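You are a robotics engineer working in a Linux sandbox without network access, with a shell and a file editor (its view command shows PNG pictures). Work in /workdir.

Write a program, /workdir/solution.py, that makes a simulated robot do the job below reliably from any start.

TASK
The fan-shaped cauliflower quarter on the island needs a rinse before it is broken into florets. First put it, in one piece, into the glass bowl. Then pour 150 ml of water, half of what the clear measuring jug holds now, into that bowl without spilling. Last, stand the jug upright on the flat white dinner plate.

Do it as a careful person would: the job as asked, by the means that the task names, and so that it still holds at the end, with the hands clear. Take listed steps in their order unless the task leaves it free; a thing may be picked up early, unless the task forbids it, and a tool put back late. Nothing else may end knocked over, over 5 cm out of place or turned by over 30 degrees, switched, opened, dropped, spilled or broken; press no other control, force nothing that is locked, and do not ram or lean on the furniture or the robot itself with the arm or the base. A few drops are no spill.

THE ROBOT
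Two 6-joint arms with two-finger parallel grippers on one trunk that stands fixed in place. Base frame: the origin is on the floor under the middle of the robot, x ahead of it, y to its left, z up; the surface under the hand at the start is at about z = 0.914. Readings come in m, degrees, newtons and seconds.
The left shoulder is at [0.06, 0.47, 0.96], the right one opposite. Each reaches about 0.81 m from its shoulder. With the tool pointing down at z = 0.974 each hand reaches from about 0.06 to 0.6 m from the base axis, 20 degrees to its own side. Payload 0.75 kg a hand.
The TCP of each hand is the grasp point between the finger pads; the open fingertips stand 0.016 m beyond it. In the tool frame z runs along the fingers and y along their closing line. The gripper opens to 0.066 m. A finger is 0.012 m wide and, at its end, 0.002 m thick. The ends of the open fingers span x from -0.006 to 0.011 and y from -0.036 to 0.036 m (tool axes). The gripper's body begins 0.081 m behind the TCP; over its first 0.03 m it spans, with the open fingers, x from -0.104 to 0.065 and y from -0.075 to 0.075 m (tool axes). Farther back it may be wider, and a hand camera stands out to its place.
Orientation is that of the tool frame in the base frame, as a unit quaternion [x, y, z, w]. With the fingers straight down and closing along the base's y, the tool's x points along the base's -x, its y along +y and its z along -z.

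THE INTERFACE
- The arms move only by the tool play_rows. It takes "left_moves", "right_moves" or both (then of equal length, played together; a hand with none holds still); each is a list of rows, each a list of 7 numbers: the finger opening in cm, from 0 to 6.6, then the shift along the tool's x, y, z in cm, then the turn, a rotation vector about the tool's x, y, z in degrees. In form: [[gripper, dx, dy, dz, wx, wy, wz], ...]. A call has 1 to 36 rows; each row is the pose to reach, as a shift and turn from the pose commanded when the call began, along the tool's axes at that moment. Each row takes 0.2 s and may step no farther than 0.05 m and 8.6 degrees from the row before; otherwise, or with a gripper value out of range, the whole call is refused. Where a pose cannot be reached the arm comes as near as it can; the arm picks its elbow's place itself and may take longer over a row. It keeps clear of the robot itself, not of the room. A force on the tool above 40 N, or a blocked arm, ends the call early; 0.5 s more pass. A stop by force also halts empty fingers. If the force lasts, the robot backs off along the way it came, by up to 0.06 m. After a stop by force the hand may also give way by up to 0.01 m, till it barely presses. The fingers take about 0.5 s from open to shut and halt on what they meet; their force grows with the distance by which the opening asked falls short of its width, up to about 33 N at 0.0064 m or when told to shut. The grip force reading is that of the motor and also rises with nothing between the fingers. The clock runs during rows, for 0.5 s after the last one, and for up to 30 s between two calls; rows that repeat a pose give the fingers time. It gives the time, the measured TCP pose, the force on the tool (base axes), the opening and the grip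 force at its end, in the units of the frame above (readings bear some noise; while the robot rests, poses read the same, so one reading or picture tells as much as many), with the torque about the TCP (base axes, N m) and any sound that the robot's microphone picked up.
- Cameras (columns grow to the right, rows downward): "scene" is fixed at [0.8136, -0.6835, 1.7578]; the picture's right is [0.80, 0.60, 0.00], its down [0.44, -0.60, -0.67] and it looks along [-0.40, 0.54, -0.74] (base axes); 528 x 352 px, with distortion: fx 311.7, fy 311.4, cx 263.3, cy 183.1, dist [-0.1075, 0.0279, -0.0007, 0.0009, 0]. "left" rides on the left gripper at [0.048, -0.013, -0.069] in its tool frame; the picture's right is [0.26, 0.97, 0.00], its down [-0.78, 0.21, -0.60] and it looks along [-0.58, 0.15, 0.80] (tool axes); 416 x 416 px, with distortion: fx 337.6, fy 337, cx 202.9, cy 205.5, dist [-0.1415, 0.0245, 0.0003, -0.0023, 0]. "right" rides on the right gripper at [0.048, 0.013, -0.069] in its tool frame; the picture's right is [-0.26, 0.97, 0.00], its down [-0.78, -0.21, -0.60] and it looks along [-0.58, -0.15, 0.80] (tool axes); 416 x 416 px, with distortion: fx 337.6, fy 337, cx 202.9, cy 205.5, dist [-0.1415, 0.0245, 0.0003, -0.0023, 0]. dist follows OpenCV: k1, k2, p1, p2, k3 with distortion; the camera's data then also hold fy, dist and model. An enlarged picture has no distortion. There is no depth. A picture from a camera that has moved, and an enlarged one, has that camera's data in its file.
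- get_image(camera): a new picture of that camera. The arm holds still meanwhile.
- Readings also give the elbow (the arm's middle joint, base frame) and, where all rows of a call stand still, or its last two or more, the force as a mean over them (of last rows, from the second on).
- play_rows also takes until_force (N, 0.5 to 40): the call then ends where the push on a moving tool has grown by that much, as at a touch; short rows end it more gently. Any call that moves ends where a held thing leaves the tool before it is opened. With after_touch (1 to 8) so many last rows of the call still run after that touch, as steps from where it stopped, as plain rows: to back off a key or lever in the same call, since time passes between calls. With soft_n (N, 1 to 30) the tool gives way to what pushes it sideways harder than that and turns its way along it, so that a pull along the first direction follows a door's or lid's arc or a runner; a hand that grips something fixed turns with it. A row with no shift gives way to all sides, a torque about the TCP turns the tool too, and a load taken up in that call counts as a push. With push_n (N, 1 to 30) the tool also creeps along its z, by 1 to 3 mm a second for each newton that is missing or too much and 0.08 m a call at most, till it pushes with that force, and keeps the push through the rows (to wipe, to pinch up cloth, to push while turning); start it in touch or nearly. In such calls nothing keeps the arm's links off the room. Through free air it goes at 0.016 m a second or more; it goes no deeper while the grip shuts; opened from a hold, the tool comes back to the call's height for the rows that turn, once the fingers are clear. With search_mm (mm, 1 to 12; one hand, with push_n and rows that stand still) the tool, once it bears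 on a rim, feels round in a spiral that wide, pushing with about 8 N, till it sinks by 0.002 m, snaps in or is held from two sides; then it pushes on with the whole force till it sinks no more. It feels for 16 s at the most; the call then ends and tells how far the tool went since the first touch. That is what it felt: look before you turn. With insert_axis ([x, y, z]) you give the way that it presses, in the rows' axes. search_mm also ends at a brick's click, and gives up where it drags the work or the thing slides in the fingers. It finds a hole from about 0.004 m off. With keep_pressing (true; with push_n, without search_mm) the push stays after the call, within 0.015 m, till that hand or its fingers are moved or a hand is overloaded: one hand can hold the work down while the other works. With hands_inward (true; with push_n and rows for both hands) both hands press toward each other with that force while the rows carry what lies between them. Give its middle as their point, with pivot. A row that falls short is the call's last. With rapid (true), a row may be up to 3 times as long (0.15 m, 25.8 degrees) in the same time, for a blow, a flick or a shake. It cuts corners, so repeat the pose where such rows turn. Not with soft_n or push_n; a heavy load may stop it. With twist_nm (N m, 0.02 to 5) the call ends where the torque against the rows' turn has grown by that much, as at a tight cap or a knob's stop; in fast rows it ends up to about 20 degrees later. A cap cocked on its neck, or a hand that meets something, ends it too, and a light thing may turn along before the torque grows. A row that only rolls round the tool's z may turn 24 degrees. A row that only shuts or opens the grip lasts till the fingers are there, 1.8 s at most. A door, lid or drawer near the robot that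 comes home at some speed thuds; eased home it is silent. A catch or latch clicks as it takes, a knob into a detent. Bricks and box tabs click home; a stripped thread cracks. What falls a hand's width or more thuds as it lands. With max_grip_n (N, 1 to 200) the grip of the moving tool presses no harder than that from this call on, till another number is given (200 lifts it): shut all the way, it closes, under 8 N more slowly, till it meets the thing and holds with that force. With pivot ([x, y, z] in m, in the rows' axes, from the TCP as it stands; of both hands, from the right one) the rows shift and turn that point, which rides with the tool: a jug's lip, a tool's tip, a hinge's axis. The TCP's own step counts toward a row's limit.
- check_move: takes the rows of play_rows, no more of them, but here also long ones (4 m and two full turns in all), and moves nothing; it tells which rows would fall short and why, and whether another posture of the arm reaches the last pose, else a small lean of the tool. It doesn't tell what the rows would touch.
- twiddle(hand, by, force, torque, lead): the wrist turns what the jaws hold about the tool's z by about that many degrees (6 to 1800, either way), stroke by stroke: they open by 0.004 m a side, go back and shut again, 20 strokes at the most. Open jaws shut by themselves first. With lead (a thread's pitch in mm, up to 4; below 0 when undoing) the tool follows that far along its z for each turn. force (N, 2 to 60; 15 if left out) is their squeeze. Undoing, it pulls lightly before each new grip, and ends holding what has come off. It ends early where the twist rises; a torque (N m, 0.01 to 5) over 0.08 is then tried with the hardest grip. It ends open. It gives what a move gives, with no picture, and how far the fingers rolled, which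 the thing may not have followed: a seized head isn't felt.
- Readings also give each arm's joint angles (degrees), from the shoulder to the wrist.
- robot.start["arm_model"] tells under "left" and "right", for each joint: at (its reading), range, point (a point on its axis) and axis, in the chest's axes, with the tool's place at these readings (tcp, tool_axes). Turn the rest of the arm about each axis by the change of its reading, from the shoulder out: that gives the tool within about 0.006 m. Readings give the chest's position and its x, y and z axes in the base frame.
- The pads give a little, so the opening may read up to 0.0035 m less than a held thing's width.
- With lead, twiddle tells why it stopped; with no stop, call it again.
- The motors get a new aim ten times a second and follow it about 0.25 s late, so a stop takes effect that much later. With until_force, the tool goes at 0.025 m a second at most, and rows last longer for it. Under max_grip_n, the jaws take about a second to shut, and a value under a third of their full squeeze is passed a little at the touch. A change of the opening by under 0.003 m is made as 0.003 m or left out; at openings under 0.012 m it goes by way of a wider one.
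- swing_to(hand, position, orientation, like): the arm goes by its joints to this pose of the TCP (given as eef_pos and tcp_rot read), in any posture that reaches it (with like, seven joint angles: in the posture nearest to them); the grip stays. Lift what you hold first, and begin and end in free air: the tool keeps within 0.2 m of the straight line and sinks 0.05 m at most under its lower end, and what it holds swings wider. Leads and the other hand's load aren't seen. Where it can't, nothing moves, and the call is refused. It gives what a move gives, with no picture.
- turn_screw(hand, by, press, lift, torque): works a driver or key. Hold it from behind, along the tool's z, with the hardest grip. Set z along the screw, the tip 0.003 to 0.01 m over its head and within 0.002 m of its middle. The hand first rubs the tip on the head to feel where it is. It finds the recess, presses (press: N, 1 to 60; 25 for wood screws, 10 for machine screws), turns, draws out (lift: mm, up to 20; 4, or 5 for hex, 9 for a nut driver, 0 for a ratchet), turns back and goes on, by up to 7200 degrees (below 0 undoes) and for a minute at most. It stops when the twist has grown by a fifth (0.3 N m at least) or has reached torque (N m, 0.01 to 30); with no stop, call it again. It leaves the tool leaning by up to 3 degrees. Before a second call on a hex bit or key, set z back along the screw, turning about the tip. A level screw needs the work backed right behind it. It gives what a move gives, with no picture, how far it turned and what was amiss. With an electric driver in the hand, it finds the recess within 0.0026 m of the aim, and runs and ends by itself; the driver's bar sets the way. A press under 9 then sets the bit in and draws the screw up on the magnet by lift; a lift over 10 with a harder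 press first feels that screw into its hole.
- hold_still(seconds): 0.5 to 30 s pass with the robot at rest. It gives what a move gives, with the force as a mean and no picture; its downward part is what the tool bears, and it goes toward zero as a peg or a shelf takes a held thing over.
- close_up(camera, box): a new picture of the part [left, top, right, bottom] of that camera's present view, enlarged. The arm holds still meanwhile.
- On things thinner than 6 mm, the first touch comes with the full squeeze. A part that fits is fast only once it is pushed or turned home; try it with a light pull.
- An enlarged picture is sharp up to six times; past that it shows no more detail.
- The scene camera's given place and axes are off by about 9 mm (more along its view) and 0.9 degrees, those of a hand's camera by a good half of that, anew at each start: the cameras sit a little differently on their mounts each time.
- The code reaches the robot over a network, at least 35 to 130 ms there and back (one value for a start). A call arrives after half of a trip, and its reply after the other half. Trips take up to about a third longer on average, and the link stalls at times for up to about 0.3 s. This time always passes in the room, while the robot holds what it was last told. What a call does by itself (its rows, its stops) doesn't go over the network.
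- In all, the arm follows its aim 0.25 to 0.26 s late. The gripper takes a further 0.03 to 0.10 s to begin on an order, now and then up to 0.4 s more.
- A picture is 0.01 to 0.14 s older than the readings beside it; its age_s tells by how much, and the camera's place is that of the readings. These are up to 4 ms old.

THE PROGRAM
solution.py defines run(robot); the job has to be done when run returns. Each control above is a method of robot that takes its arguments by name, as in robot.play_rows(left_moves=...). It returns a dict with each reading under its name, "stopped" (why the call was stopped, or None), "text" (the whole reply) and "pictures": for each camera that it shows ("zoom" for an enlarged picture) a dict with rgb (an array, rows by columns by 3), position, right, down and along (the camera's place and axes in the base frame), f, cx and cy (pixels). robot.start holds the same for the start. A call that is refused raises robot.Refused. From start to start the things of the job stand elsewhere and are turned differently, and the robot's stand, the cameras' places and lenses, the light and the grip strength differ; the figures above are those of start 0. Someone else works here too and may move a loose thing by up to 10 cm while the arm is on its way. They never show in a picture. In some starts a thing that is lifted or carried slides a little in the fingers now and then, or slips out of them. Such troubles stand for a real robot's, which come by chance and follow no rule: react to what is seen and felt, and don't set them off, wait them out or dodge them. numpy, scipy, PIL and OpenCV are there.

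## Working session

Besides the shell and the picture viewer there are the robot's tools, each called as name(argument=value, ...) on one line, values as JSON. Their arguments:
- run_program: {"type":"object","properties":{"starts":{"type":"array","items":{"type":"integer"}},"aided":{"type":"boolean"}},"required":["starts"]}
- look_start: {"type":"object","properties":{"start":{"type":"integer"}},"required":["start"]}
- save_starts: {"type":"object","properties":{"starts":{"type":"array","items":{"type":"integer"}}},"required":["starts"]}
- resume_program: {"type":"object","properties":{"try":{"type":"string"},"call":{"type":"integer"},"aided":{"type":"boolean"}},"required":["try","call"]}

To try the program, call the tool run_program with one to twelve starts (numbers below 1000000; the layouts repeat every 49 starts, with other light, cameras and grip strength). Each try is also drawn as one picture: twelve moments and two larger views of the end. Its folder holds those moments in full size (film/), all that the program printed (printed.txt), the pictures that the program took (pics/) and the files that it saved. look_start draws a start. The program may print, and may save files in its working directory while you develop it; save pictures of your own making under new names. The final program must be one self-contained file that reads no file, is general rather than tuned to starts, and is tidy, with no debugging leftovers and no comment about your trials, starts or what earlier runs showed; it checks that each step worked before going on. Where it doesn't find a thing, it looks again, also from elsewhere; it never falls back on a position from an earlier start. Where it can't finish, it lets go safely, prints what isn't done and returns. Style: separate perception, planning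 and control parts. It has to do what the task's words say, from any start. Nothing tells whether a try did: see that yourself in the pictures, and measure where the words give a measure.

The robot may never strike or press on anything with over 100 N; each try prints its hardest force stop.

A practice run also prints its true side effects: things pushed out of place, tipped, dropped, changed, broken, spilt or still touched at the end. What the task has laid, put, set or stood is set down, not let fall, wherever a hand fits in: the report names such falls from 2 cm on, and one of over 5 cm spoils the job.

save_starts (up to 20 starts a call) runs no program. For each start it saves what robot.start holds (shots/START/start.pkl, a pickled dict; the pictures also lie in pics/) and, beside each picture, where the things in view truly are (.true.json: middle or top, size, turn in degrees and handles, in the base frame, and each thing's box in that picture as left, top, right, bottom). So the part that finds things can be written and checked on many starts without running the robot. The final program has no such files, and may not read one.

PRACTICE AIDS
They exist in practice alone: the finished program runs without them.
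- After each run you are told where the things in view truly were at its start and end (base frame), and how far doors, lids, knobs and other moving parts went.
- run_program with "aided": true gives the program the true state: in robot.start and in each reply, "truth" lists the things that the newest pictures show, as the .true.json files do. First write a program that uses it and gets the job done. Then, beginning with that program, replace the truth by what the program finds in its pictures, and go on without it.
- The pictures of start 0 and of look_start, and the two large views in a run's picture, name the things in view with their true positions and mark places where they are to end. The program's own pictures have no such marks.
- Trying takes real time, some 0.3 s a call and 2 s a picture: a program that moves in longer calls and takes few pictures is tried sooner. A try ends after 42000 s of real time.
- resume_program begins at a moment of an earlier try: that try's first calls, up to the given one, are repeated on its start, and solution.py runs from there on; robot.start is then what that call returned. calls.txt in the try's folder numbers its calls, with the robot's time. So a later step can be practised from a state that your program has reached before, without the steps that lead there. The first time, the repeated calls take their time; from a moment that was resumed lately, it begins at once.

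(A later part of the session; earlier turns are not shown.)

```bash
cd /workdir; ls src dev; wc -l src/*
```

```text
dev:
base.py
bowlfit.py
d.py
dbg.py
e1.py
e2.py
e3.py
e4.py
e5.py
e6.py
e7.py
e8.py
e9.py
ed.py
faceA.png
faceB.png
faceT.png
fing.py
gsearch.py
gsearch2.py
holds.py
hull.npz
j.py
jugfit.pkl
jugfit.py
lg.sh
lib.py
mk.sh
mk_res.py
mkd.sh
near.py
pick.py
planes.pkl
planes.py
q.py
qm.pkl
qm2.py
qmodel.py
rec.py
recon.pkl
recon.py
recon2.pkl
recon2.py
res.py
sheet.py
slide.py
src036
surf.npz
t_first.py
t_own.py
t_p2.py
t_pitch.py
t_routes.py
tile.py
views.pkl
x1.py
x10.py
x11.py
x2.py
x3.py
x4.py
x5.py
x6.py
x7.py
x8.py
x9.py

src:
a_geometry.py
c_edges.py
d_shapes.py
e_find.py
ee_cameras.py
f_arm.py
g_plan.py
h_control.py
i_workspace.py
j_job.py
  132 src/a_geometry.py
  246 src/c_edges.py
  221 src/d_shapes.py
  128 src/e_find.py
   49 src/ee_cameras.py
  184 src/f_arm.py
  342 src/g_plan.py
  183 src/h_control.py
  182 src/i_workspace.py
  472 src/j_job.py
 2139 total
```

View /workdir/view/a.png

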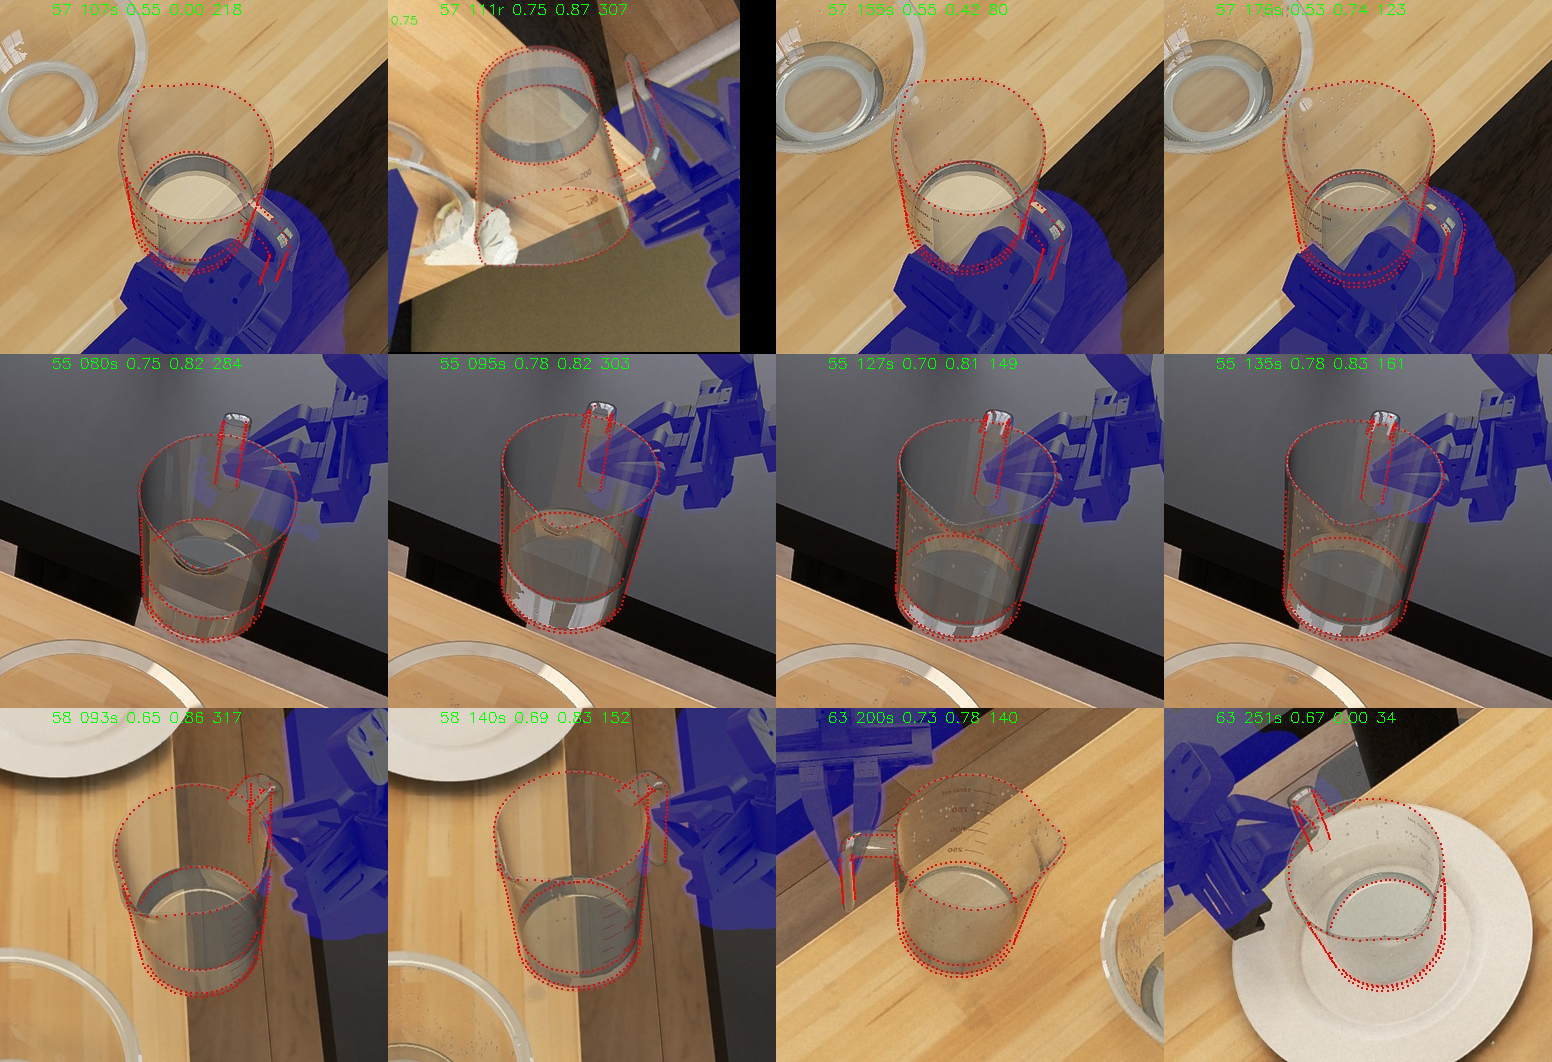

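```bash
cd /workdir; cat src/j_job.py
```

```text
# ----------------------------------------------------------------------------
# Control: the job
# ----------------------------------------------------------------------------


class Job:
    """A part of the task, done in steps; after a setback, what is held goes back and the step begins anew."""

    TRIES = 12

    def __init__(self, space):
        self.space = space
        self.hand, self.slid = None, 0.0
        self.setbacks = collections.Counter()

    def complete(self):
        for left in reversed(range(self.TRIES)):
            try:
                if self.done():
                    return True
                if left:
                    self.step()
            except Setback as setback:
                print(f"Setback: {setback}.")
                if not self.recover():
                    break
        return False

    def recover(self):
        """Bring both hands home, empty; False if what is held could not be put down."""
        hand = self.hand
        if hand is not None:
            self.setbacks[self.method()] += 1
            for _ in range(3):
                if hand.loaded and self.holding():
                    with contextlib.suppress(Setback):
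                        way, hand.track = hand.track[::-1], hand.track[:1]
                        hand.follow([shifted(T, Z * self.slid) for T in way], step=0.012, rest=3)
                        hand.unload()
                    hand.track = way[::-1][:1 + int(np.argmin([gap(T, hand.pose)[0] for T in way[::-1]]))]
            if hand.loaded and self.holding():
                return False
            with contextlib.suppress(Setback):
                self.let_go()
        self.hand = None
        for hand in self.space.hands.values():
            with contextlib.suppress(Setback):
                hand.fingers(Hand.WIDE, 2)
                self.space.park(hand)
        return True

    def withdraw(self, opening, away):
        """Open the working hand this far, take it to a pose clear of the thing, and bring both hands home."""
        hand = self.hand
        hand.fingers(opening, 5)
        hand.unload()
        hand.follow([away], step=0.01)
        hand.fingers(Hand.WIDE, 2)
        self.hand = None
        for free in (hand, self.space.other(hand)):
            self.space.park(free)


class QuarterJob(Job):
    """Putting the quarter into the bowl in one piece."""

    RELEASE_HEIGHT = 0.009

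    def done(self):
        space = self.space
        bowl = space.locate(Bowl)
        centre = bowl[:3, 3] + Z * 0.055
        inside = paleness(space.cameras.view("scene", centre, 0.17), centre, 0.04) > 0.6
        if inside:
            space.things.pop(Quarter, None)
        return inside

    def method(self):
        return self.hand

    def holding(self):
        return self.hand.width > Pinch.WIDTHS[0] - 0.008

    def let_go(self):
        self.withdraw(Hand.WIDE, backed(self.hand.goal, 0.08))

    def step(self):
        Q = self.space.locate(Quarter)
        if Quarter.propped(Q):
            self.move_into_bowl(Q)
        else:
            self.prop_up(Q)

    def choose_hand(self, Q, method):
        """The hand, its pose on the quarter and its posture that suit the method best."""
        options = []
        for hand, (price, tool) in itertools.product(self.space.hands.values(), method.tools()):
            path = [Q @ tool @ look for look in method.LOOKS] + [Q @ tool]
            cost, posture = tool_cost(hand.arm, path, without(self.space.things, Quarter))
            if method is Pinch and np.isfinite(cost):
                cost += way_into_bowl(hand.arm, posture, Q, tool, self.space.things)[0]
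            options.append((cost + price + 0.5 * self.setbacks[hand], hand, tool, posture))
        cost, *choice = min(options, key=lambda option: option[0])
        if not np.isfinite(cost):
            raise Setback("no hand can get at the quarter's narrow end")
        return choice

    def sight(self, Q, tool, look, far):
        """Look at the quarter from near the tool's pose on it, until it shows where it is expected."""
        space, hand = self.space, self.hand
        for _ in range(3):
            if not np.isfinite(hand.arm.strain([Q @ tool @ look, Q @ tool], hand.joints)[0]):
                raise Setback("the quarter is out of reach")
            hand.reach(Q @ tool @ look, tolerance=0.005)
            view, expected = space.cameras.view(hand.side).halved(), Q
            if far:
                score, Q = fit_around(view, Quarter.outline, spins(Q, (0, -4, 4)), 0.055, lean=1.0, spin=2.0)
            else:
                score, Q = nudge(view, Quarter.outline, Q, tool[:3, 3], 0.014)
            if score < (space.SURE if far else space.GLIMPSE):
                break
            if gap(Q @ tool, expected @ tool)[0] < (0.025 if far else 0.01):
                return Q
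        raise Setback("the quarter is not where it was")

    def approach(self, hand, Q, tool, posture, looks):
        """Bring the open hand up to the quarter in stages, with a new look at each; gives the quarter's pose."""
        self.space.travel(hand, Q @ tool @ looks[0], posture)
        self.hand = hand
        Q = self.sight(Q, tool, looks[0], True)
        self.space.register(Quarter, Q)
        for look in looks[1:]:
            Q = self.sight(Q, tool, look, False)
        return Q

    def prop_up(self, Q):
        hand, tool, posture = self.choose_hand(Q, Cradle)
        Q = self.approach(hand, Q, tool, posture, Cradle.LOOKS)
        path, away = Cradle.path(Q)
        hand.opening = Cradle.OPENING
        hand.reach(backed(path[0], 0.012))
        hand.follow(path, step=0.006, rest=2)
        hand.trim(tolerance=0.004)
        self.space.things[Quarter] = Quarter.resting(Q @ pose(Quarter.PROPPED, Cradle.ROLLS_BY))
        self.withdraw(Cradle.OPENING, away)

    def pinch(self, hand, Q, tool, posture):
        Q = self.approach(hand, Q, tool, posture, Pinch.LOOKS)
        hand.opening = Pinch.OPENING
        hand.follow([backed(Q @ tool, 0.003)], step=0.006, rest=0)
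        hand.reach(Q @ tool)
        hand.shut(2.0)
        if not Pinch.WIDTHS[0] < hand.width < Pinch.WIDTHS[1]:
            raise Setback("the fingers did not meet the quarter's narrow end")
        hand.shut(Pinch.FORCE, 5)
        return Q

    def move_into_bowl(self, Q):
        hand, tool, posture = self.choose_hand(Q, Pinch)
        held = inverse(self.pinch(hand, Q, tool, posture)) @ hand.goal
        hand.load(0.0)
        self.bring_over_bowl(held)
        self.lower(held, 0.04)
        self.sight_bowl(held)
        for above in (0.025, self.RELEASE_HEIGHT):
            self.lower(held, above)
        del self.space.things[Quarter]
        self.let_go()

    def bring_over_bowl(self, held):
        """Carry the quarter to above the bowl, following the bowl if it is moved meanwhile."""
        space, hand = self.space, self.hand
        space.recheck(Bowl)
        for _ in range(3):
            bowl = space.things[Bowl]
            cost, way = way_into_bowl(hand.arm, hand.joints, hand.goal @ inverse(held), held, space.things)
            if not np.isfinite(cost):
                raise Setback("there is no way from the quarter to the bowl")
            hand.follow([way[1] @ held], step=0.004, rest=0)
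            hand.follow([way[2] @ held], step=0.008)
            hand.trim(1)
            hand.follow([way[3] @ held], step=0.015, turn=4)
            hand.trim()
            space.recheck(Bowl)
            if gap(bowl, space.things[Bowl])[0] < 0.01:
                return
        raise Setback("the quarter does not come over the bowl")

    def sight_bowl(self, held):
        """Make the readings agree better with the arcs of the rim that the hand sees past the quarter."""
        space, hand = self.space, self.hand
        view, bowl = space.cameras.view(hand.side), space.things[Bowl]
        view.hide_solid(apply(hand.pose @ inverse(held), Quarter.POINTS))
        score, seen = nudge(view.halved(), Bowl.outline, bowl, Z * Bowl.SOLID[2], 0.02)
        off = (seen - bowl)[:3, 3] * np.interp(score, (0.12, 0.3), (0, 1)) * (0.8, 0.8, 0.5)
        space.things[Bowl] = shifted(bowl, off)

    def lower(self, held, above):
        """Bring the held quarter to this height above its resting place in the bowl."""
        hand = self.hand
        if not self.holding():
            raise Setback("the quarter slipped out")
        Q = hand.goal @ inverse(held)
        hand.reach(in_bowl(Q, self.space.things[Bowl], above) @ held, 0.007)


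class JugJob(Job):
    """Pouring the portion into the bowl and standing the jug on the plate.

    For a held jug at J the hand reads J @ held.
    """

    def __init__(self, space):
        super().__init__(space)
        self.grips = list(Grip.every([hand.arm for hand in space.hands.values()]))
        self.water, self.holds = space.water, 0
        self.last_rest = self.grip = self.held = None

    def done(self):
        if not self.water.poured:
            return False
        jug, plate = (self.space.locate(kind) for kind in (Jug, Plate))
        return level_distance(jug[:3, 3], plate[:3, 3]) < Plate.FLOOR_RADIUS - Jug.FOOT + 0.01

    def method(self):
        return self.grip

    def holding(self):
        return self.hand.width > 0.003

    def let_go(self):
        self.withdraw(self.grip.opening, self.grip.away(self.hand.goal, 0.075))

    def tools(self, jugs):
        return [J @ self.held for J in jugs]

    def shift(self, by):
        self.space.shift(by * (1, 1, 0))
        self.last_rest = shifted(self.last_rest, by * (1, 1, 0))

    def plan(self, grip=None, now=None, tool=None):
        """The next Carry; if given, in this grip, from this posture and with the tool lying so on the jug."""
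        space = self.space
        grips = [Grip(g.arm, tool, g.carries) if g is grip and tool is not None else g for g in self.grips]
        prices = [g.price + 0.7 * self.setbacks[g] + 0.3 * self.holds for g in self.grips]
        routes = JugRoutes(grips, prices, space.things, space.table, self.last_rest, space.cameras.scene[:3, 3])
        chain = routes.chain(not self.water.poured, grip and self.grips.index(grip), now)
        if chain is None:
            raise Setback("no way was found to move the jug")
        return chain[0]

    def plan_onward(self):
        self.space.things[Jug] = self.hand.goal @ inverse(self.held)
        return self.plan(self.grip, self.hand.joints, self.held)

    def step(self):
        space = self.space
        for kind in (Bowl, Plate, Jug):
            self.last_rest = space.locate(kind)
        for _ in range(0 if self.water.poured else 2):
            space.gauge()
        self.take(self.plan())
        self.holds += 1
        if not self.grip.carries:
            return self.turn(self.plan_onward())
        self.lift()
        for _ in range(3):
            space.recheck(Plate if self.water.poured else Bowl)
            carry = self.plan_onward()
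            if carry.side is None:
                self.carry(carry.path[1:-1])
                return self.set_down(carry.path[-1])
            self.carry(carry.path[1:])
            self.pour(carry.side)
        raise Setback("the arm cannot tilt the jug over the bowl")

    def inspect(self, hand, carry):
        """Look at the jug with the hand that is to take it; gives its pose as that hand has to take it.

        The jug is known to stand upright, so its seeming lean and turn are the error of the wrist's readings.
        """
        space = self.space
        known = space.things[Jug]
        for choice, enough in enumerate(space.ENOUGH + np.array([0.1, 0.06, 0.03])):
            space.stand_off(hand, apply(known, (0.045, 0, 0.08)), 0.27, choice, carry.posture)
            view = space.cameras.view(hand.side)
            score, seen = fit_around(view, space.outline(Jug), spins(known, (0, -4, 4)), 0.05, spin=0.7)
            if score > enough:
                break
            space.recheck(Jug)
            if choice == 2 or gap(known, space.things[Jug])[0] > 0.02:
                raise Setback("the jug is not where it was")
        J, place = turned(seen, rotvec(known @ inverse(seen)), hand.pose[:3, 3]), carry.grip.tool[:3, 3]
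        space.register(Jug, J)
        return shifted(seen, apply(J, place) - apply(seen, place))

    def close_in(self, J):
        """Look at the jug at about J from just before the hold; gives the tool's pose in the hold."""
        space, hand, grip = self.space, self.hand, self.grip
        for distance in (0.075, 0.06):
            hand.reach(grip.away(J @ grip.tool, distance), tolerance=0.004)
            view = space.cameras.view(hand.side).halved()
            score, seen = nudge(view, space.outline(Jug), J, grip.tool[:3, 3], 0.025)
            if score > space.ENOUGH + 0.03:
                return seen @ grip.tool
        if grip.carries:
            raise Setback("the jug's handle is not to be seen")
        return J @ grip.tool

    def shut_at(self, tool, opening, force):
        """Take the fingers, this far open, to a pose and shut them; gives their opening."""
        hand = self.hand
        hand.fingers(opening, 3)
        hand.reach(tool, 0.008)
        hand.shut(force)
        return hand.width

    def take_handle(self, tool):
        """Feel for where the handle leaves the fingers' pads, and hold it in their middle."""
        depth, opening, felt_end = Feeling.FIRST_DEPTH, self.grip.opening, False
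        for _ in range(6):
            width = self.shut_at(self.grip.away(tool, -depth), opening, 200.0)
            if not 0.003 < width < 0.014:
                raise Setback("the fingers missed the handle")
            if felt_end and width > Feeling.ON_PADS:
                return
            felt_end |= width <= Feeling.ON_PADS
            depth, opening = depth + Feeling.deeper(width), Feeling.OPENING
        raise Setback("the fingers do not hold the handle well")

    def take(self, carry):
        space, grip = self.space, carry.grip
        hand = space.hands[grip.arm.side]
        space.park(space.other(hand))
        J = self.inspect(hand, carry)
        self.last_rest = space.things[Jug]
        ready = grip.away(J @ grip.tool, 0.085)
        space.travel(hand, ready, hand.arm.way([ready], self.plan(grip, carry.posture).posture)[0])
        self.hand, self.grip, self.slid = hand, grip, 0.0
        tool = self.close_in(J)
        hand.opening = grip.opening
        hand.reach(grip.away(tool, 0.035))
        if grip.carries:
            self.take_handle(tool)
        elif not 0.002 < self.shut_at(tool, grip.opening, 15.0) < 0.015:
            raise Setback("the fingers missed the jug's rim")
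        self.shift((hand.goal - self.last_rest @ grip.tool)[:3, 3])
        self.held = inverse(self.last_rest) @ hand.goal

    def turn(self, carry):
        self.hand.follow(self.tools(shifted(J, Z * 0.003) for J in carry.path), step=0.008, turn=3, rest=2)
        self.space.things[Jug] = carry.path[-1]
        self.let_go()

    def lift(self):
        self.held = inverse(Grip.DROOP) @ self.held
        self.hand.load(Hand.JUG_TRAIL)
        self.hand.follow(self.tools([shifted(self.last_rest, Z * 0.065)]), step=0.007)
        self.hand.trim()

    def carry(self, path):
        self.hand.follow(self.tools(path[:1]), step=0.012, rest=0)
        self.hand.follow(self.tools(path), step=0.014, turn=4, rest=2)
        self.hand.trim()

    def look(self, reference, with_water):
        """A Sighting of the held jug beside the reference thing."""
        if not self.holding():
            raise Setback("the jug slipped out")
        return self.space.relate(self.hand.pose @ inverse(self.held), reference, with_water)

    def adjust(self, seen, point, with_sag):
        """Make the readings agree with how far the jug is seen to have slid and sagged, and where this point of it is.

        The edges that show of its clear wall lie a little inside, so it seems farther away than it is.
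        """
        tool, hold = self.hand.pose, self.held[:3, 3]
        ray = Jug.middle(seen.pose) - seen.eye
        J = shifted(seen.pose, -0.016 * ray)
        J = shifted(J, 0.25 * ray * (tool[2, 3] - apply(J, hold)[2]) / ray[2])
        slide, sag = tool[2, 3] - apply(J, hold)[2], rotvec(self.held @ inverse(tool) @ J)[1]
        self.held = shifted(turned(self.held, -sag * with_sag * Y, hold), Z * slide)
        self.slid += slide
        self.shift(apply(tool @ inverse(self.held), point) - apply(J, point))

    def measure(self):
        """Note the water in the held jug from two looks that agree; gives the last Sighting."""
        volumes = []
        for _ in range(5):
            self.space.link.call("hold_still", seconds=1)
            seen = self.look(Bowl, True)
            volumes.append(seen.volume)
            if len(volumes) > 1 and abs(volumes[-1] - volumes[-2]) < 8:
                self.water.note(np.mean(volumes[-2:]))
                return seen
        raise Setback("the water's level is not to be seen")

    def pour(self, side):
        """Pour in helpings until the portion is out, or until the jug has to be brought to another side."""
        self.water.start_over()
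        for helping in range(10):
            self.adjust(self.measure(), Jug.LIP, helping == 0)
            if self.water.poured:
                break
            if self.slid > Grip.ROOM_TO_SLIDE:
                raise Setback("the jug has slid in the fingers and needs a new hold")
            tilt = self.water.next_tilt()
            side = self.best_side(side, tilt)
            if side is None:
                break
            self.tilt(side, tilt)
        self.space.park(self.space.other(self.hand))

    def best_side(self, side, tilt):
        """The side, near the given one, from which the jug as it is held pours most easily; None if it does not."""
        space, grip = self.space, Grip(self.grip.arm, self.held, True)
        here, things = self.hand.goal @ inverse(self.held), without(space.things, Jug)

        def cost(other):
            jugs = pouring(grip.arm, things[Bowl], other, np.linspace(0, tilt + 2, 13))
            way_there = grip.cost(through([here, jugs[0]], 0.01, 3), things, self.hand.joints)[0]
            tilting = grip.cost_to_pour(jugs, things, space.cameras.scene[:3, 3], self.hand.joints)
            return 0.06 * abs(other - side) + 0.1 * way_there + tilting

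        best = min(side + np.arange(-15, 16, 5), key=cost)
        return best if np.isfinite(cost(best)) else None

    def tilt(self, side, tilt):
        """Tilt the jug over the bowl, let it run out and right it again."""
        space, hand = self.space, self.hand

        def tools(angles):
            return self.tools(pouring(hand.arm, space.things[Bowl], side, angles))

        hand.follow(tools([0]), step=0.01, turn=3, rest=0)
        upright = len(hand.track)
        hand.follow(tools(np.arange(3, 49, 3)))
        hand.trim()
        if gap(hand.pose, hand.goal)[0] > 0.015:
            raise Setback("the jug does not come over the bowl")
        hand.follow(tools(np.linspace(48, tilt, 20)), rest=4)
        space.link.call("hold_still", seconds=4)
        hand.follow(tools([*np.arange(tilt, 0, -3), 0]), rest=4)
        del hand.track[upright:]
        hand.trim(1)

    def set_down(self, J):
        space, hand = self.space, self.hand
        hand.reach(shifted(J, Z * 0.05) @ self.held, 0.008)
        if J[2, 3] > TABLE + Plate.FLOOR / 2:
            space.things[Jug] = J
            self.adjust(self.look(Plate, False), np.zeros(3), True)
            J = standing(space.things[Plate][:3, 3], yaw_of(J), J[2, 3])
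            hand.reach(shifted(J, Z * 0.05) @ self.held, 0.008)
        hand.follow(self.tools([J]), step=0.005, rest=0)
        hand.unload()
        hand.follow(self.tools([shifted(J, -Z * 0.004) @ Grip.DROOP]), step=0.004, turn=1, rest=3)
        space.things[Jug] = Jug.resting(J)
        self.let_go()


def run(robot):
    space = Workspace(robot)
    try:
        space.survey()
    except Setback as setback:
        return print(f"Nothing is done: {setback}.")
    if not QuarterJob(space).complete():
        return print("Not done: the quarter is not in the bowl, no water is poured and the jug is not on the plate.")
    jug = JugJob(space)
    if not jug.complete():
        print("Not done: " + ("" if space.water.poured else "the portion is not poured and ") + "the jug is not on the plate.")
```

```bash
cd /workdir; cat src/g_plan.py
```

```text
# ----------------------------------------------------------------------------
# Planning: how to handle the quarter
# ----------------------------------------------------------------------------

FINGER_MIDDLE, FINGERTIP = 0.0026, 0.016


def from_fingertips(T):
    """The tool pose that puts the point midway between the fingertips at T."""
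    return T @ pose(place=(-FINGER_MIDDLE, 0, -FINGERTIP))


class Cradle:
    """Lifting the narrow end on two fingers rolls the quarter onto its broad end."""

    OPENING = 0.026
    AXIS, NARROW_END = heading(19), heading(109)
    CONTACT = 0.002 * AXIS + 0.058 * NARROW_END - 0.002 * Z
    TOOL = from_fingertips(aimed(-71, 30, CONTACT))
    ROLLS_BY = -0.04 * NARROW_END
    LOOKS = (pose(rotation(Y * 10), (0, 0, -0.145)), pose(place=(0, 0, -0.095)), pose(place=(0, 0, -0.055)))

    @classmethod
    def tools(cls):
        return [(0.0, cls.TOOL)]

    @classmethod
    def path(cls, Q):
        tool, axis, rolling = Q @ cls.TOOL, Q[:3, :3] @ cls.AXIS, cls.rolling()
        path = [shifted(tool, apply(Q, point) - apply(Q, cls.CONTACT)) for point in rolling]
        return path, shifted(path[-1], 0.05 * np.cross(Z, axis) + 0.02 * Z)

    @classmethod
    def rolling(cls):
        T = np.eye(4)
        floor = Quarter.POINTS[:, 2].min()
        for _ in range(17):
            yield apply(T, cls.CONTACT)
            points = apply(T, Quarter.POINTS)
            T = turned(T, 3 * cls.AXIS, points[points[:, 2] < points[:, 2].min() + 0.002].mean(axis=0))
            T = shifted(T, Z * (floor - apply(T, Quarter.POINTS)[:, 2].min()))


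class Pinch:
    """The raised end of the propped quarter, between the coring cut and the underside."""

    OPENING, FORCE, WIDTHS = 0.056, 10.0, (0.022, 0.041)
    NORMAL = Quarter.NORMALS[2]
    END = unit(np.cross(NORMAL, heading(17.7)))
    ACROSS = np.cross(END, NORMAL)
    STRAIGHT = from_fingertips(frame(-END, 0.05 * ACROSS - NORMAL, 0.005 * ACROSS + 0.057 * END + 0.0145 * NORMAL))
    LOOKS = (pose(rotation(Y * 8), (0.06, 0, -0.115)), pose(place=(0.025, 0, -0.06)), pose(place=(0, 0, -0.025)))

    @classmethod
    def tools(cls):
        """The grips with their prices: swivelling about the closing line lengthens the arm's reach."""
        return [(abs(angle) / 40, turned(cls.STRAIGHT, cls.STRAIGHT[:3, 1] * angle, backed(cls.STRAIGHT, -0.011)[:3, 3]))
                for angle in range(-48, 49, 8)]


def in_bowl(Q, bowl, above=0.0):
    """The quarter, turned as Q, where it lies deepest in the bowl without touching; raised by above."""
    points = Quarter.POINTS @ Q[:3, :3].T

    def height(aside):
        return np.max(np.interp(np.hypot(*(points[:, :2] + aside).T), *Bowl.INSIDE) - points[:, 2])

    aside = min(itertools.product(np.arange(-0.02, 0.021, 0.004), repeat=2), key=height)
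    return pose(Q[:3, :3], bowl[:3, 3] + (*aside, height(aside) + above))


def way_into_bowl(arm, now, Q, held, things):
    """The cost and the poses of the held quarter from Q, up past the rim and over it to the bowl's floor."""
    top = Z * (TABLE + Bowl.SOLID[2] + Quarter.PROPPED_HEIGHT + 0.03)
    others = without(without(things, Bowl), Quarter)

    def cost(way):
        return tool_cost(arm, [T @ held for T in through(way, 0.03, 10)], others, now)[0]

    def rising_cost(way):
        balls = placed_balls(through(way[1:], 0.02, 10)[1:], np.insert(Quarter.POINTS, 3, 0, axis=1))
        return (cost(way) + min(penalty(clearance(balls, without(things, Quarter)), -0.01, 0.02), 3.0)
                + 3 * level_distance(way[0][:3, 3], way[-1][:3, 3]))

    rising = min(([Q, shifted(Q, Z * 0.015), pose(Q[:3, :3], Q[:3, 3] * (1, 1, 0) + top + (*aside, 0))]
                  for aside in itertools.product(np.arange(-0.075, 0.076, 0.025), repeat=2)), key=rising_cost)
    ends = [in_bowl(T, things[Bowl]) for T in spins(Q, range(-90, 91, 10))]
    way = min((rising + [pose(end[:3, :3], end[:3, 3] * (1, 1, 0) + top), end] for end in ends),
              key=lambda way: cost(way) + 0.002 * gap(Q, way[-1])[1])
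    return cost(way), way


# ----------------------------------------------------------------------------
# Planning: how to handle the jug
# ----------------------------------------------------------------------------


class Grip:
    """A way for one arm to hold the jug: by the handle to carry it, or by the rim to turn it where it stands."""

    # Low on the handle's straight bar: a jug that slides keeps its lean until the fingers come to the bend.
    ON_HANDLE = np.array([Jug.HANDLE, 0, 0.066])
    ROOM_TO_SLIDE = 0.025
    PITCH, DEPTH, SPLAY = 30, -0.004, 3
    # Under the jug's weight, hand and jug hang lower than the readings say.
    DROOP = shifted(turned(np.eye(4), -4 * Y, ON_HANDLE), -0.002 * Z)

    def __init__(self, arm, tool, carries):
        self.arm, self.tool, self.carries = arm, tool, carries
        self.opening = 0.028 if carries else 0.05
        self.price = 1.0 if carries else 1.3

    @classmethod
    def every(cls, arms):
        for arm, side in itertools.product(arms, (90, -90)):
            on_handle = aimed(side + cls.SPLAY * np.sign(side), cls.PITCH, cls.ON_HANDLE)
            yield cls(arm, on_handle @ pose(place=(-FINGER_MIDDLE, 0, cls.DEPTH)), True)
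            for at in (-135, -105, -75, -45, 45, 75, 105, 135):
                yield cls(arm, aimed(at + side, 45, heading(at) * 0.059 + Z * 0.137), False)

    def cost(self, jugs, things, now=None):
        """The cost of moving the held jug along these poses, and the posture to begin in."""
        cost, posture = tool_cost(self.arm, [J @ self.tool for J in jugs], things, now, True)
        if np.isfinite(cost):
            cost += penalty(clearance(placed_balls(jugs, Jug.BALLS), things), 0.0, 0.03)
        return cost, posture

    def away(self, tool, distance):
        """The tool drawn back from its hold: level from the handle, along its fingers from the rim."""
        return shifted(tool, -distance * unit(tool[:3, 2] * (1, 1, not self.carries)))

    def cost_at_rest(self, J, things):
        """The cost of taking or leaving the jug where it stands at J."""
        tool = J @ self.tool
        path = [self.away(tool, 0.075), self.away(tool, 0.035), tool, shifted(tool, Z * 0.05 * self.carries)]
        return tool_cost(self.arm, path, things, None, True)[0]

    def cost_to_pour(self, jugs, things, eye, now=None):
        """Like cost; the wrist also has to stay well bent, and the arm should not hide the jug from the eye."""
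        cost, posture = self.cost(jugs, things, now)
        if np.isfinite(cost):
            tools = [J @ self.tool for J in jugs]
            cost += penalty(np.abs(self.arm.way(tools, posture)[:, 4]).min(), 8, 35)
            for J, balls in zip(jugs[::3], self.arm.balls(tools[::3])):
                middle = Jug.middle(J)
                sight = np.insert(middle + np.outer(np.linspace(0, 0.5, 15), unit(eye - middle)), 3, 0, axis=1)
                cost += 0.3 * min(penalty(separation(sight, balls), -0.02, 0.06), 1.5)
        return cost


class Feeling:
    """Behind their pads the fingers are hollow, so how far they shut on the handle tells when they reach too far."""

    ON_PADS = 0.00915
    WIDTHS = (0.0055, 0.0066, 0.0085, ON_PADS)
    BEYOND_PADS_MIDDLE = (0.02, 0.016, 0.0125, 0.0095)
    FIRST_DEPTH, STEP, OPENING = 0.004, 0.006, 0.018

    @classmethod
    def deeper(cls, width):
        """Where to shut next: a step on while the pads are on the handle, and from behind them back to their middle."""
        return cls.STEP if width > cls.ON_PADS else -np.interp(width, cls.WIDTHS, cls.BEYOND_PADS_MIDDLE)


def pouring(arm, bowl, side, tilts):
    """The jug's poses at these tilts, pouring from a bearing of the bowl: upright it hangs beside the rim.

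    An arm that has far to reach pours into the nearer half of the bowl.
    """
    towards_arm, across = (arm.shoulder - bowl[:3, 3]) * (1, 1, 0), heading(side + 90)
    target = bowl[:3, 3] + across * (across @ unit(towards_arm)) * np.interp(np.linalg.norm(towards_arm), (0.57, 0.65), (0, 0.03))
    poses = []
    for tilt in tilts:
        out, height = (np.interp(tilt, (0, 50, 60), values) for values in ((0.14, 0.035, 0.03), (0.195, 0.175, 0.16)))
        R = rotation(Z * side) @ rotation(-Y * tilt)
        poses.append(pose(R, target + heading(side) * out + Z * height - R @ Jug.LIP))
    return poses


def carrying(start, end, height, long_way):
    """The jug's poses from start to end, upright, with its base at least this high between them."""
    spin = wrap(yaw_of(end) - yaw_of(start))
    spin -= 360 * np.sign(spin) * long_way
    shares = np.linspace(0, 1, 2 + int(max(abs(spin) / 8, level_distance(start[:3, 3], end[:3, 3]) / 0.03)))
    return ([start] + [standing(start[:3, 3] + (end - start)[:3, 3] * s, yaw_of(start) + spin * s, TABLE + height)
                       for s in shares] + [end])


class Carry:
    """One hold on the jug: the grip, the jug's path, and the bowl's side if the path leads to the pour."""

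    def __init__(self, grip, path, posture, side):
        self.grip, self.path, self.posture, self.side = grip, path, posture, side


class JugRoutes:
    """The cheapest chain of holds that takes the jug to the bowl and then onto the plate.

    Between two holds the jug rests on the table, where the other hand or another grip takes over.
    """

    YAWS = range(0, 360, 15)
    TILTS = (0, 12, 25, 37, 48, 60, 71)

    def __init__(self, grips, prices, things, table, last_rest, eye):
        self.grips, self.prices, self.jug, self.things = grips, np.array(prices), things[Jug], without(things, Jug)
        in_place = spins(last_rest, self.YAWS)
        on_table = in_place + [standing(place, yaw) for place in self.free_spots(table) for yaw in self.YAWS]
        self.rests = on_table + [standing(things[Plate][:3, 3], yaw, TABLE + Plate.FLOOR) for yaw in self.YAWS]
        self.on_plate = np.arange(len(self.rests)) >= len(on_table)
        self.tiltings = [[pouring(g.arm, things[Bowl], side, self.TILTS) for side in self.YAWS] for g in grips]
        self.holds = np.array([[g.cost_at_rest(J, self.things) if g.carries or i < len(in_place) else np.inf
                                for i, J in enumerate(self.rests)] for g in grips])
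        crowding = [penalty(clearance(placed_balls([J], Jug.BALLS), self.things), 0.008, 0.04) for J in on_table]
        self.leavings = self.holds + np.pad(crowding, (0, len(self.YAWS)))
        self.pours = np.array([[g.cost_to_pour(tilting, self.things, eye) if g.carries else np.inf
                                for tilting in tiltings] for g, tiltings in zip(grips, self.tiltings)])
        self.after = self.costs_to_go(np.where(self.on_plate, 0.0, np.inf), np.inf)
        self.after_pour = (self.leavings + self.after).min(axis=1)
        self.before = self.costs_to_go(np.full(len(self.rests), np.inf), self.pours.min(axis=1) + self.after_pour)

    def free_spots(self, table):
        """Places between the bowl and the plate, well inside the table's edge, with room for the jug."""
        middle = (self.things[Bowl][:2, 3] + self.things[Plate][:2, 3]) / 2
        spots = [middle + shift for shift in itertools.product(np.arange(-0.16, 0.161, 0.04), repeat=2)]
        return [p for p in spots if cv2.pointPolygonTest(table, tuple(p), True) > 0.07
                and clearance([(*p, TABLE + z, 0.06) for z in (0.02, 0.1)], self.things) > 0.02]

    def costs_to_go(self, costs, finishing):
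        """For each rest, the least cost to the job's end if all ways between rests were free."""
        for _ in range(4):
            onward = np.minimum((self.leavings + costs).min(axis=1), finishing)
            via = (self.holds + (self.prices + onward)[:, None]).min(axis=0)
            costs = np.where(self.on_plate, costs, np.minimum(costs, via))
        return costs

    def moves(self, start, rest, to_pour, held):
        """What may come next: (cost, estimate of what follows, grip's index, rest's index, side's index)."""
        for g in range(len(self.grips)) if held is None else [held]:
            taking = self.prices[g] + self.holds[g, rest] if held is None else 0
            to_go = self.before if to_pour else self.after
            for r in np.flatnonzero(np.isfinite(taking + self.leavings[g] + to_go)):
                yield taking + self.leavings[g, r] + effort(start, self.rests[r]), to_go[r], g, r, None
            for s in np.flatnonzero(np.isfinite(taking + self.pours[g] + self.after_pour[g]) & to_pour):
                yield taking + self.pours[g, s] + effort(start, self.tiltings[g][s][0]), self.after_pour[g], g, None, s

    def best_way(self, start, now, g, r, s):
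        """The added cost and the Carry for a move, over or around what is in between."""
        grip, best = self.grips[g], (np.inf, None)
        ending = [self.rests[r]] if s is None else self.tiltings[g][s]
        for height, long_way in itertools.product((0.065, 0.135) if grip.carries else (0.0,), (False, True)):
            path = carrying(start, ending[0], height, long_way)
            followed, posture = grip.arm.strain([J @ grip.tool for J in path + ending], now, True)
            if np.isfinite(followed):
                cost = 0.4 * grip.cost(path[1:-1], self.things, posture)[0] + 0.3 * (height > 0.1)
                if cost < best[0]:
                    best = cost, Carry(grip, path, posture, None if s is None else self.YAWS[s])
        return best

    def chain(self, to_pour, held=None, now=None):
        """The Carries from the jug's present pose to the job's end, or None; held is the index of its grip."""
        queue, order, visited = [], itertools.count(), set()

        def branch(spent, chain, start, rest, to_pour, held, now):
            for cost, to_go, *move in self.moves(start, rest, to_pour, held):
                heapq.heappush(queue, (spent + cost + 1.2 * to_go, next(order), spent + cost,
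                                       chain, start, now, to_pour, move, None))

        branch(0, [], self.jug, 0, to_pour, held, now)
        for _ in range(1500):
            if not queue:
                break
            key, _, spent, chain, start, now, to_pour, (g, r, s), carry = heapq.heappop(queue)
            state = (r, to_pour) if s is None else (g, s, "pour")
            if state in visited:
                continue
            if carry is None:
                cost, carry = self.best_way(start, now, g, r, s)
                if carry:
                    heapq.heappush(queue, (key + cost, next(order), spent + cost,
                                           chain, start, now, to_pour, (g, r, s), carry))
                continue
            visited.add(state)
            if s is not None:
                posture = carry.grip.arm.way([J @ carry.grip.tool for J in carry.path], carry.posture)[-1]
                branch(spent, chain + [carry], carry.path[-1], None, False, g, posture)
            elif self.on_plate[r]:
                return chain + [carry]
            else:
                branch(spent, chain + [carry], self.rests[r], r, to_pour, None, None)
        return None


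def effort(start, end):
    return 0.3 * level_distance(start[:3, 3], end[:3, 3]) + 0.001 * abs(wrap(yaw_of(end) - yaw_of(start)))


class Water:
    """What is known of the water in the jug, and the tilts that pour the portion in a few helpings."""

    # The jug keeps this many millilitres at this tilt, and so many fewer for each further degree.
    KEEPS, AT_TILT, PER_DEGREE = 220.0, 64.0, 16.0
    TOLERANCE = 6.0

    def __init__(self):
        self.left, self.at_first = 2 * PORTION, []
        self.begun, self.tilt = False, None

    @property
    def level(self):
        return Jug.level(self.left)

    @property
    def goal(self):
        return np.median(self.at_first) - PORTION

    @property
    def poured(self):
        return self.begun and self.left - self.goal < self.TOLERANCE

    def bounds(self):
        """The least and the most millilitres that may be left."""
        return 70.0 if self.begun else self.left - 60, self.left + 60

    def note(self, left):
        self.left = left
        if not self.begun:
            self.at_first.append(left)

    def start_over(self):
        """Forget the last tilt, as the jug is held in another way."""
        self.tilt = None

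    def next_tilt(self):
        """The tilt for the next helping: at first well short of the goal, then most of the remaining way."""
        excess = self.left - self.goal
        if self.tilt is None:
            self.tilt = self.AT_TILT + (self.KEEPS - self.goal - 55) / self.PER_DEGREE
        else:
            self.tilt += max(min(excess - 2, 0.6 * excess + 8), 7) / self.PER_DEGREE
        self.begun = True
        return self.tilt
```

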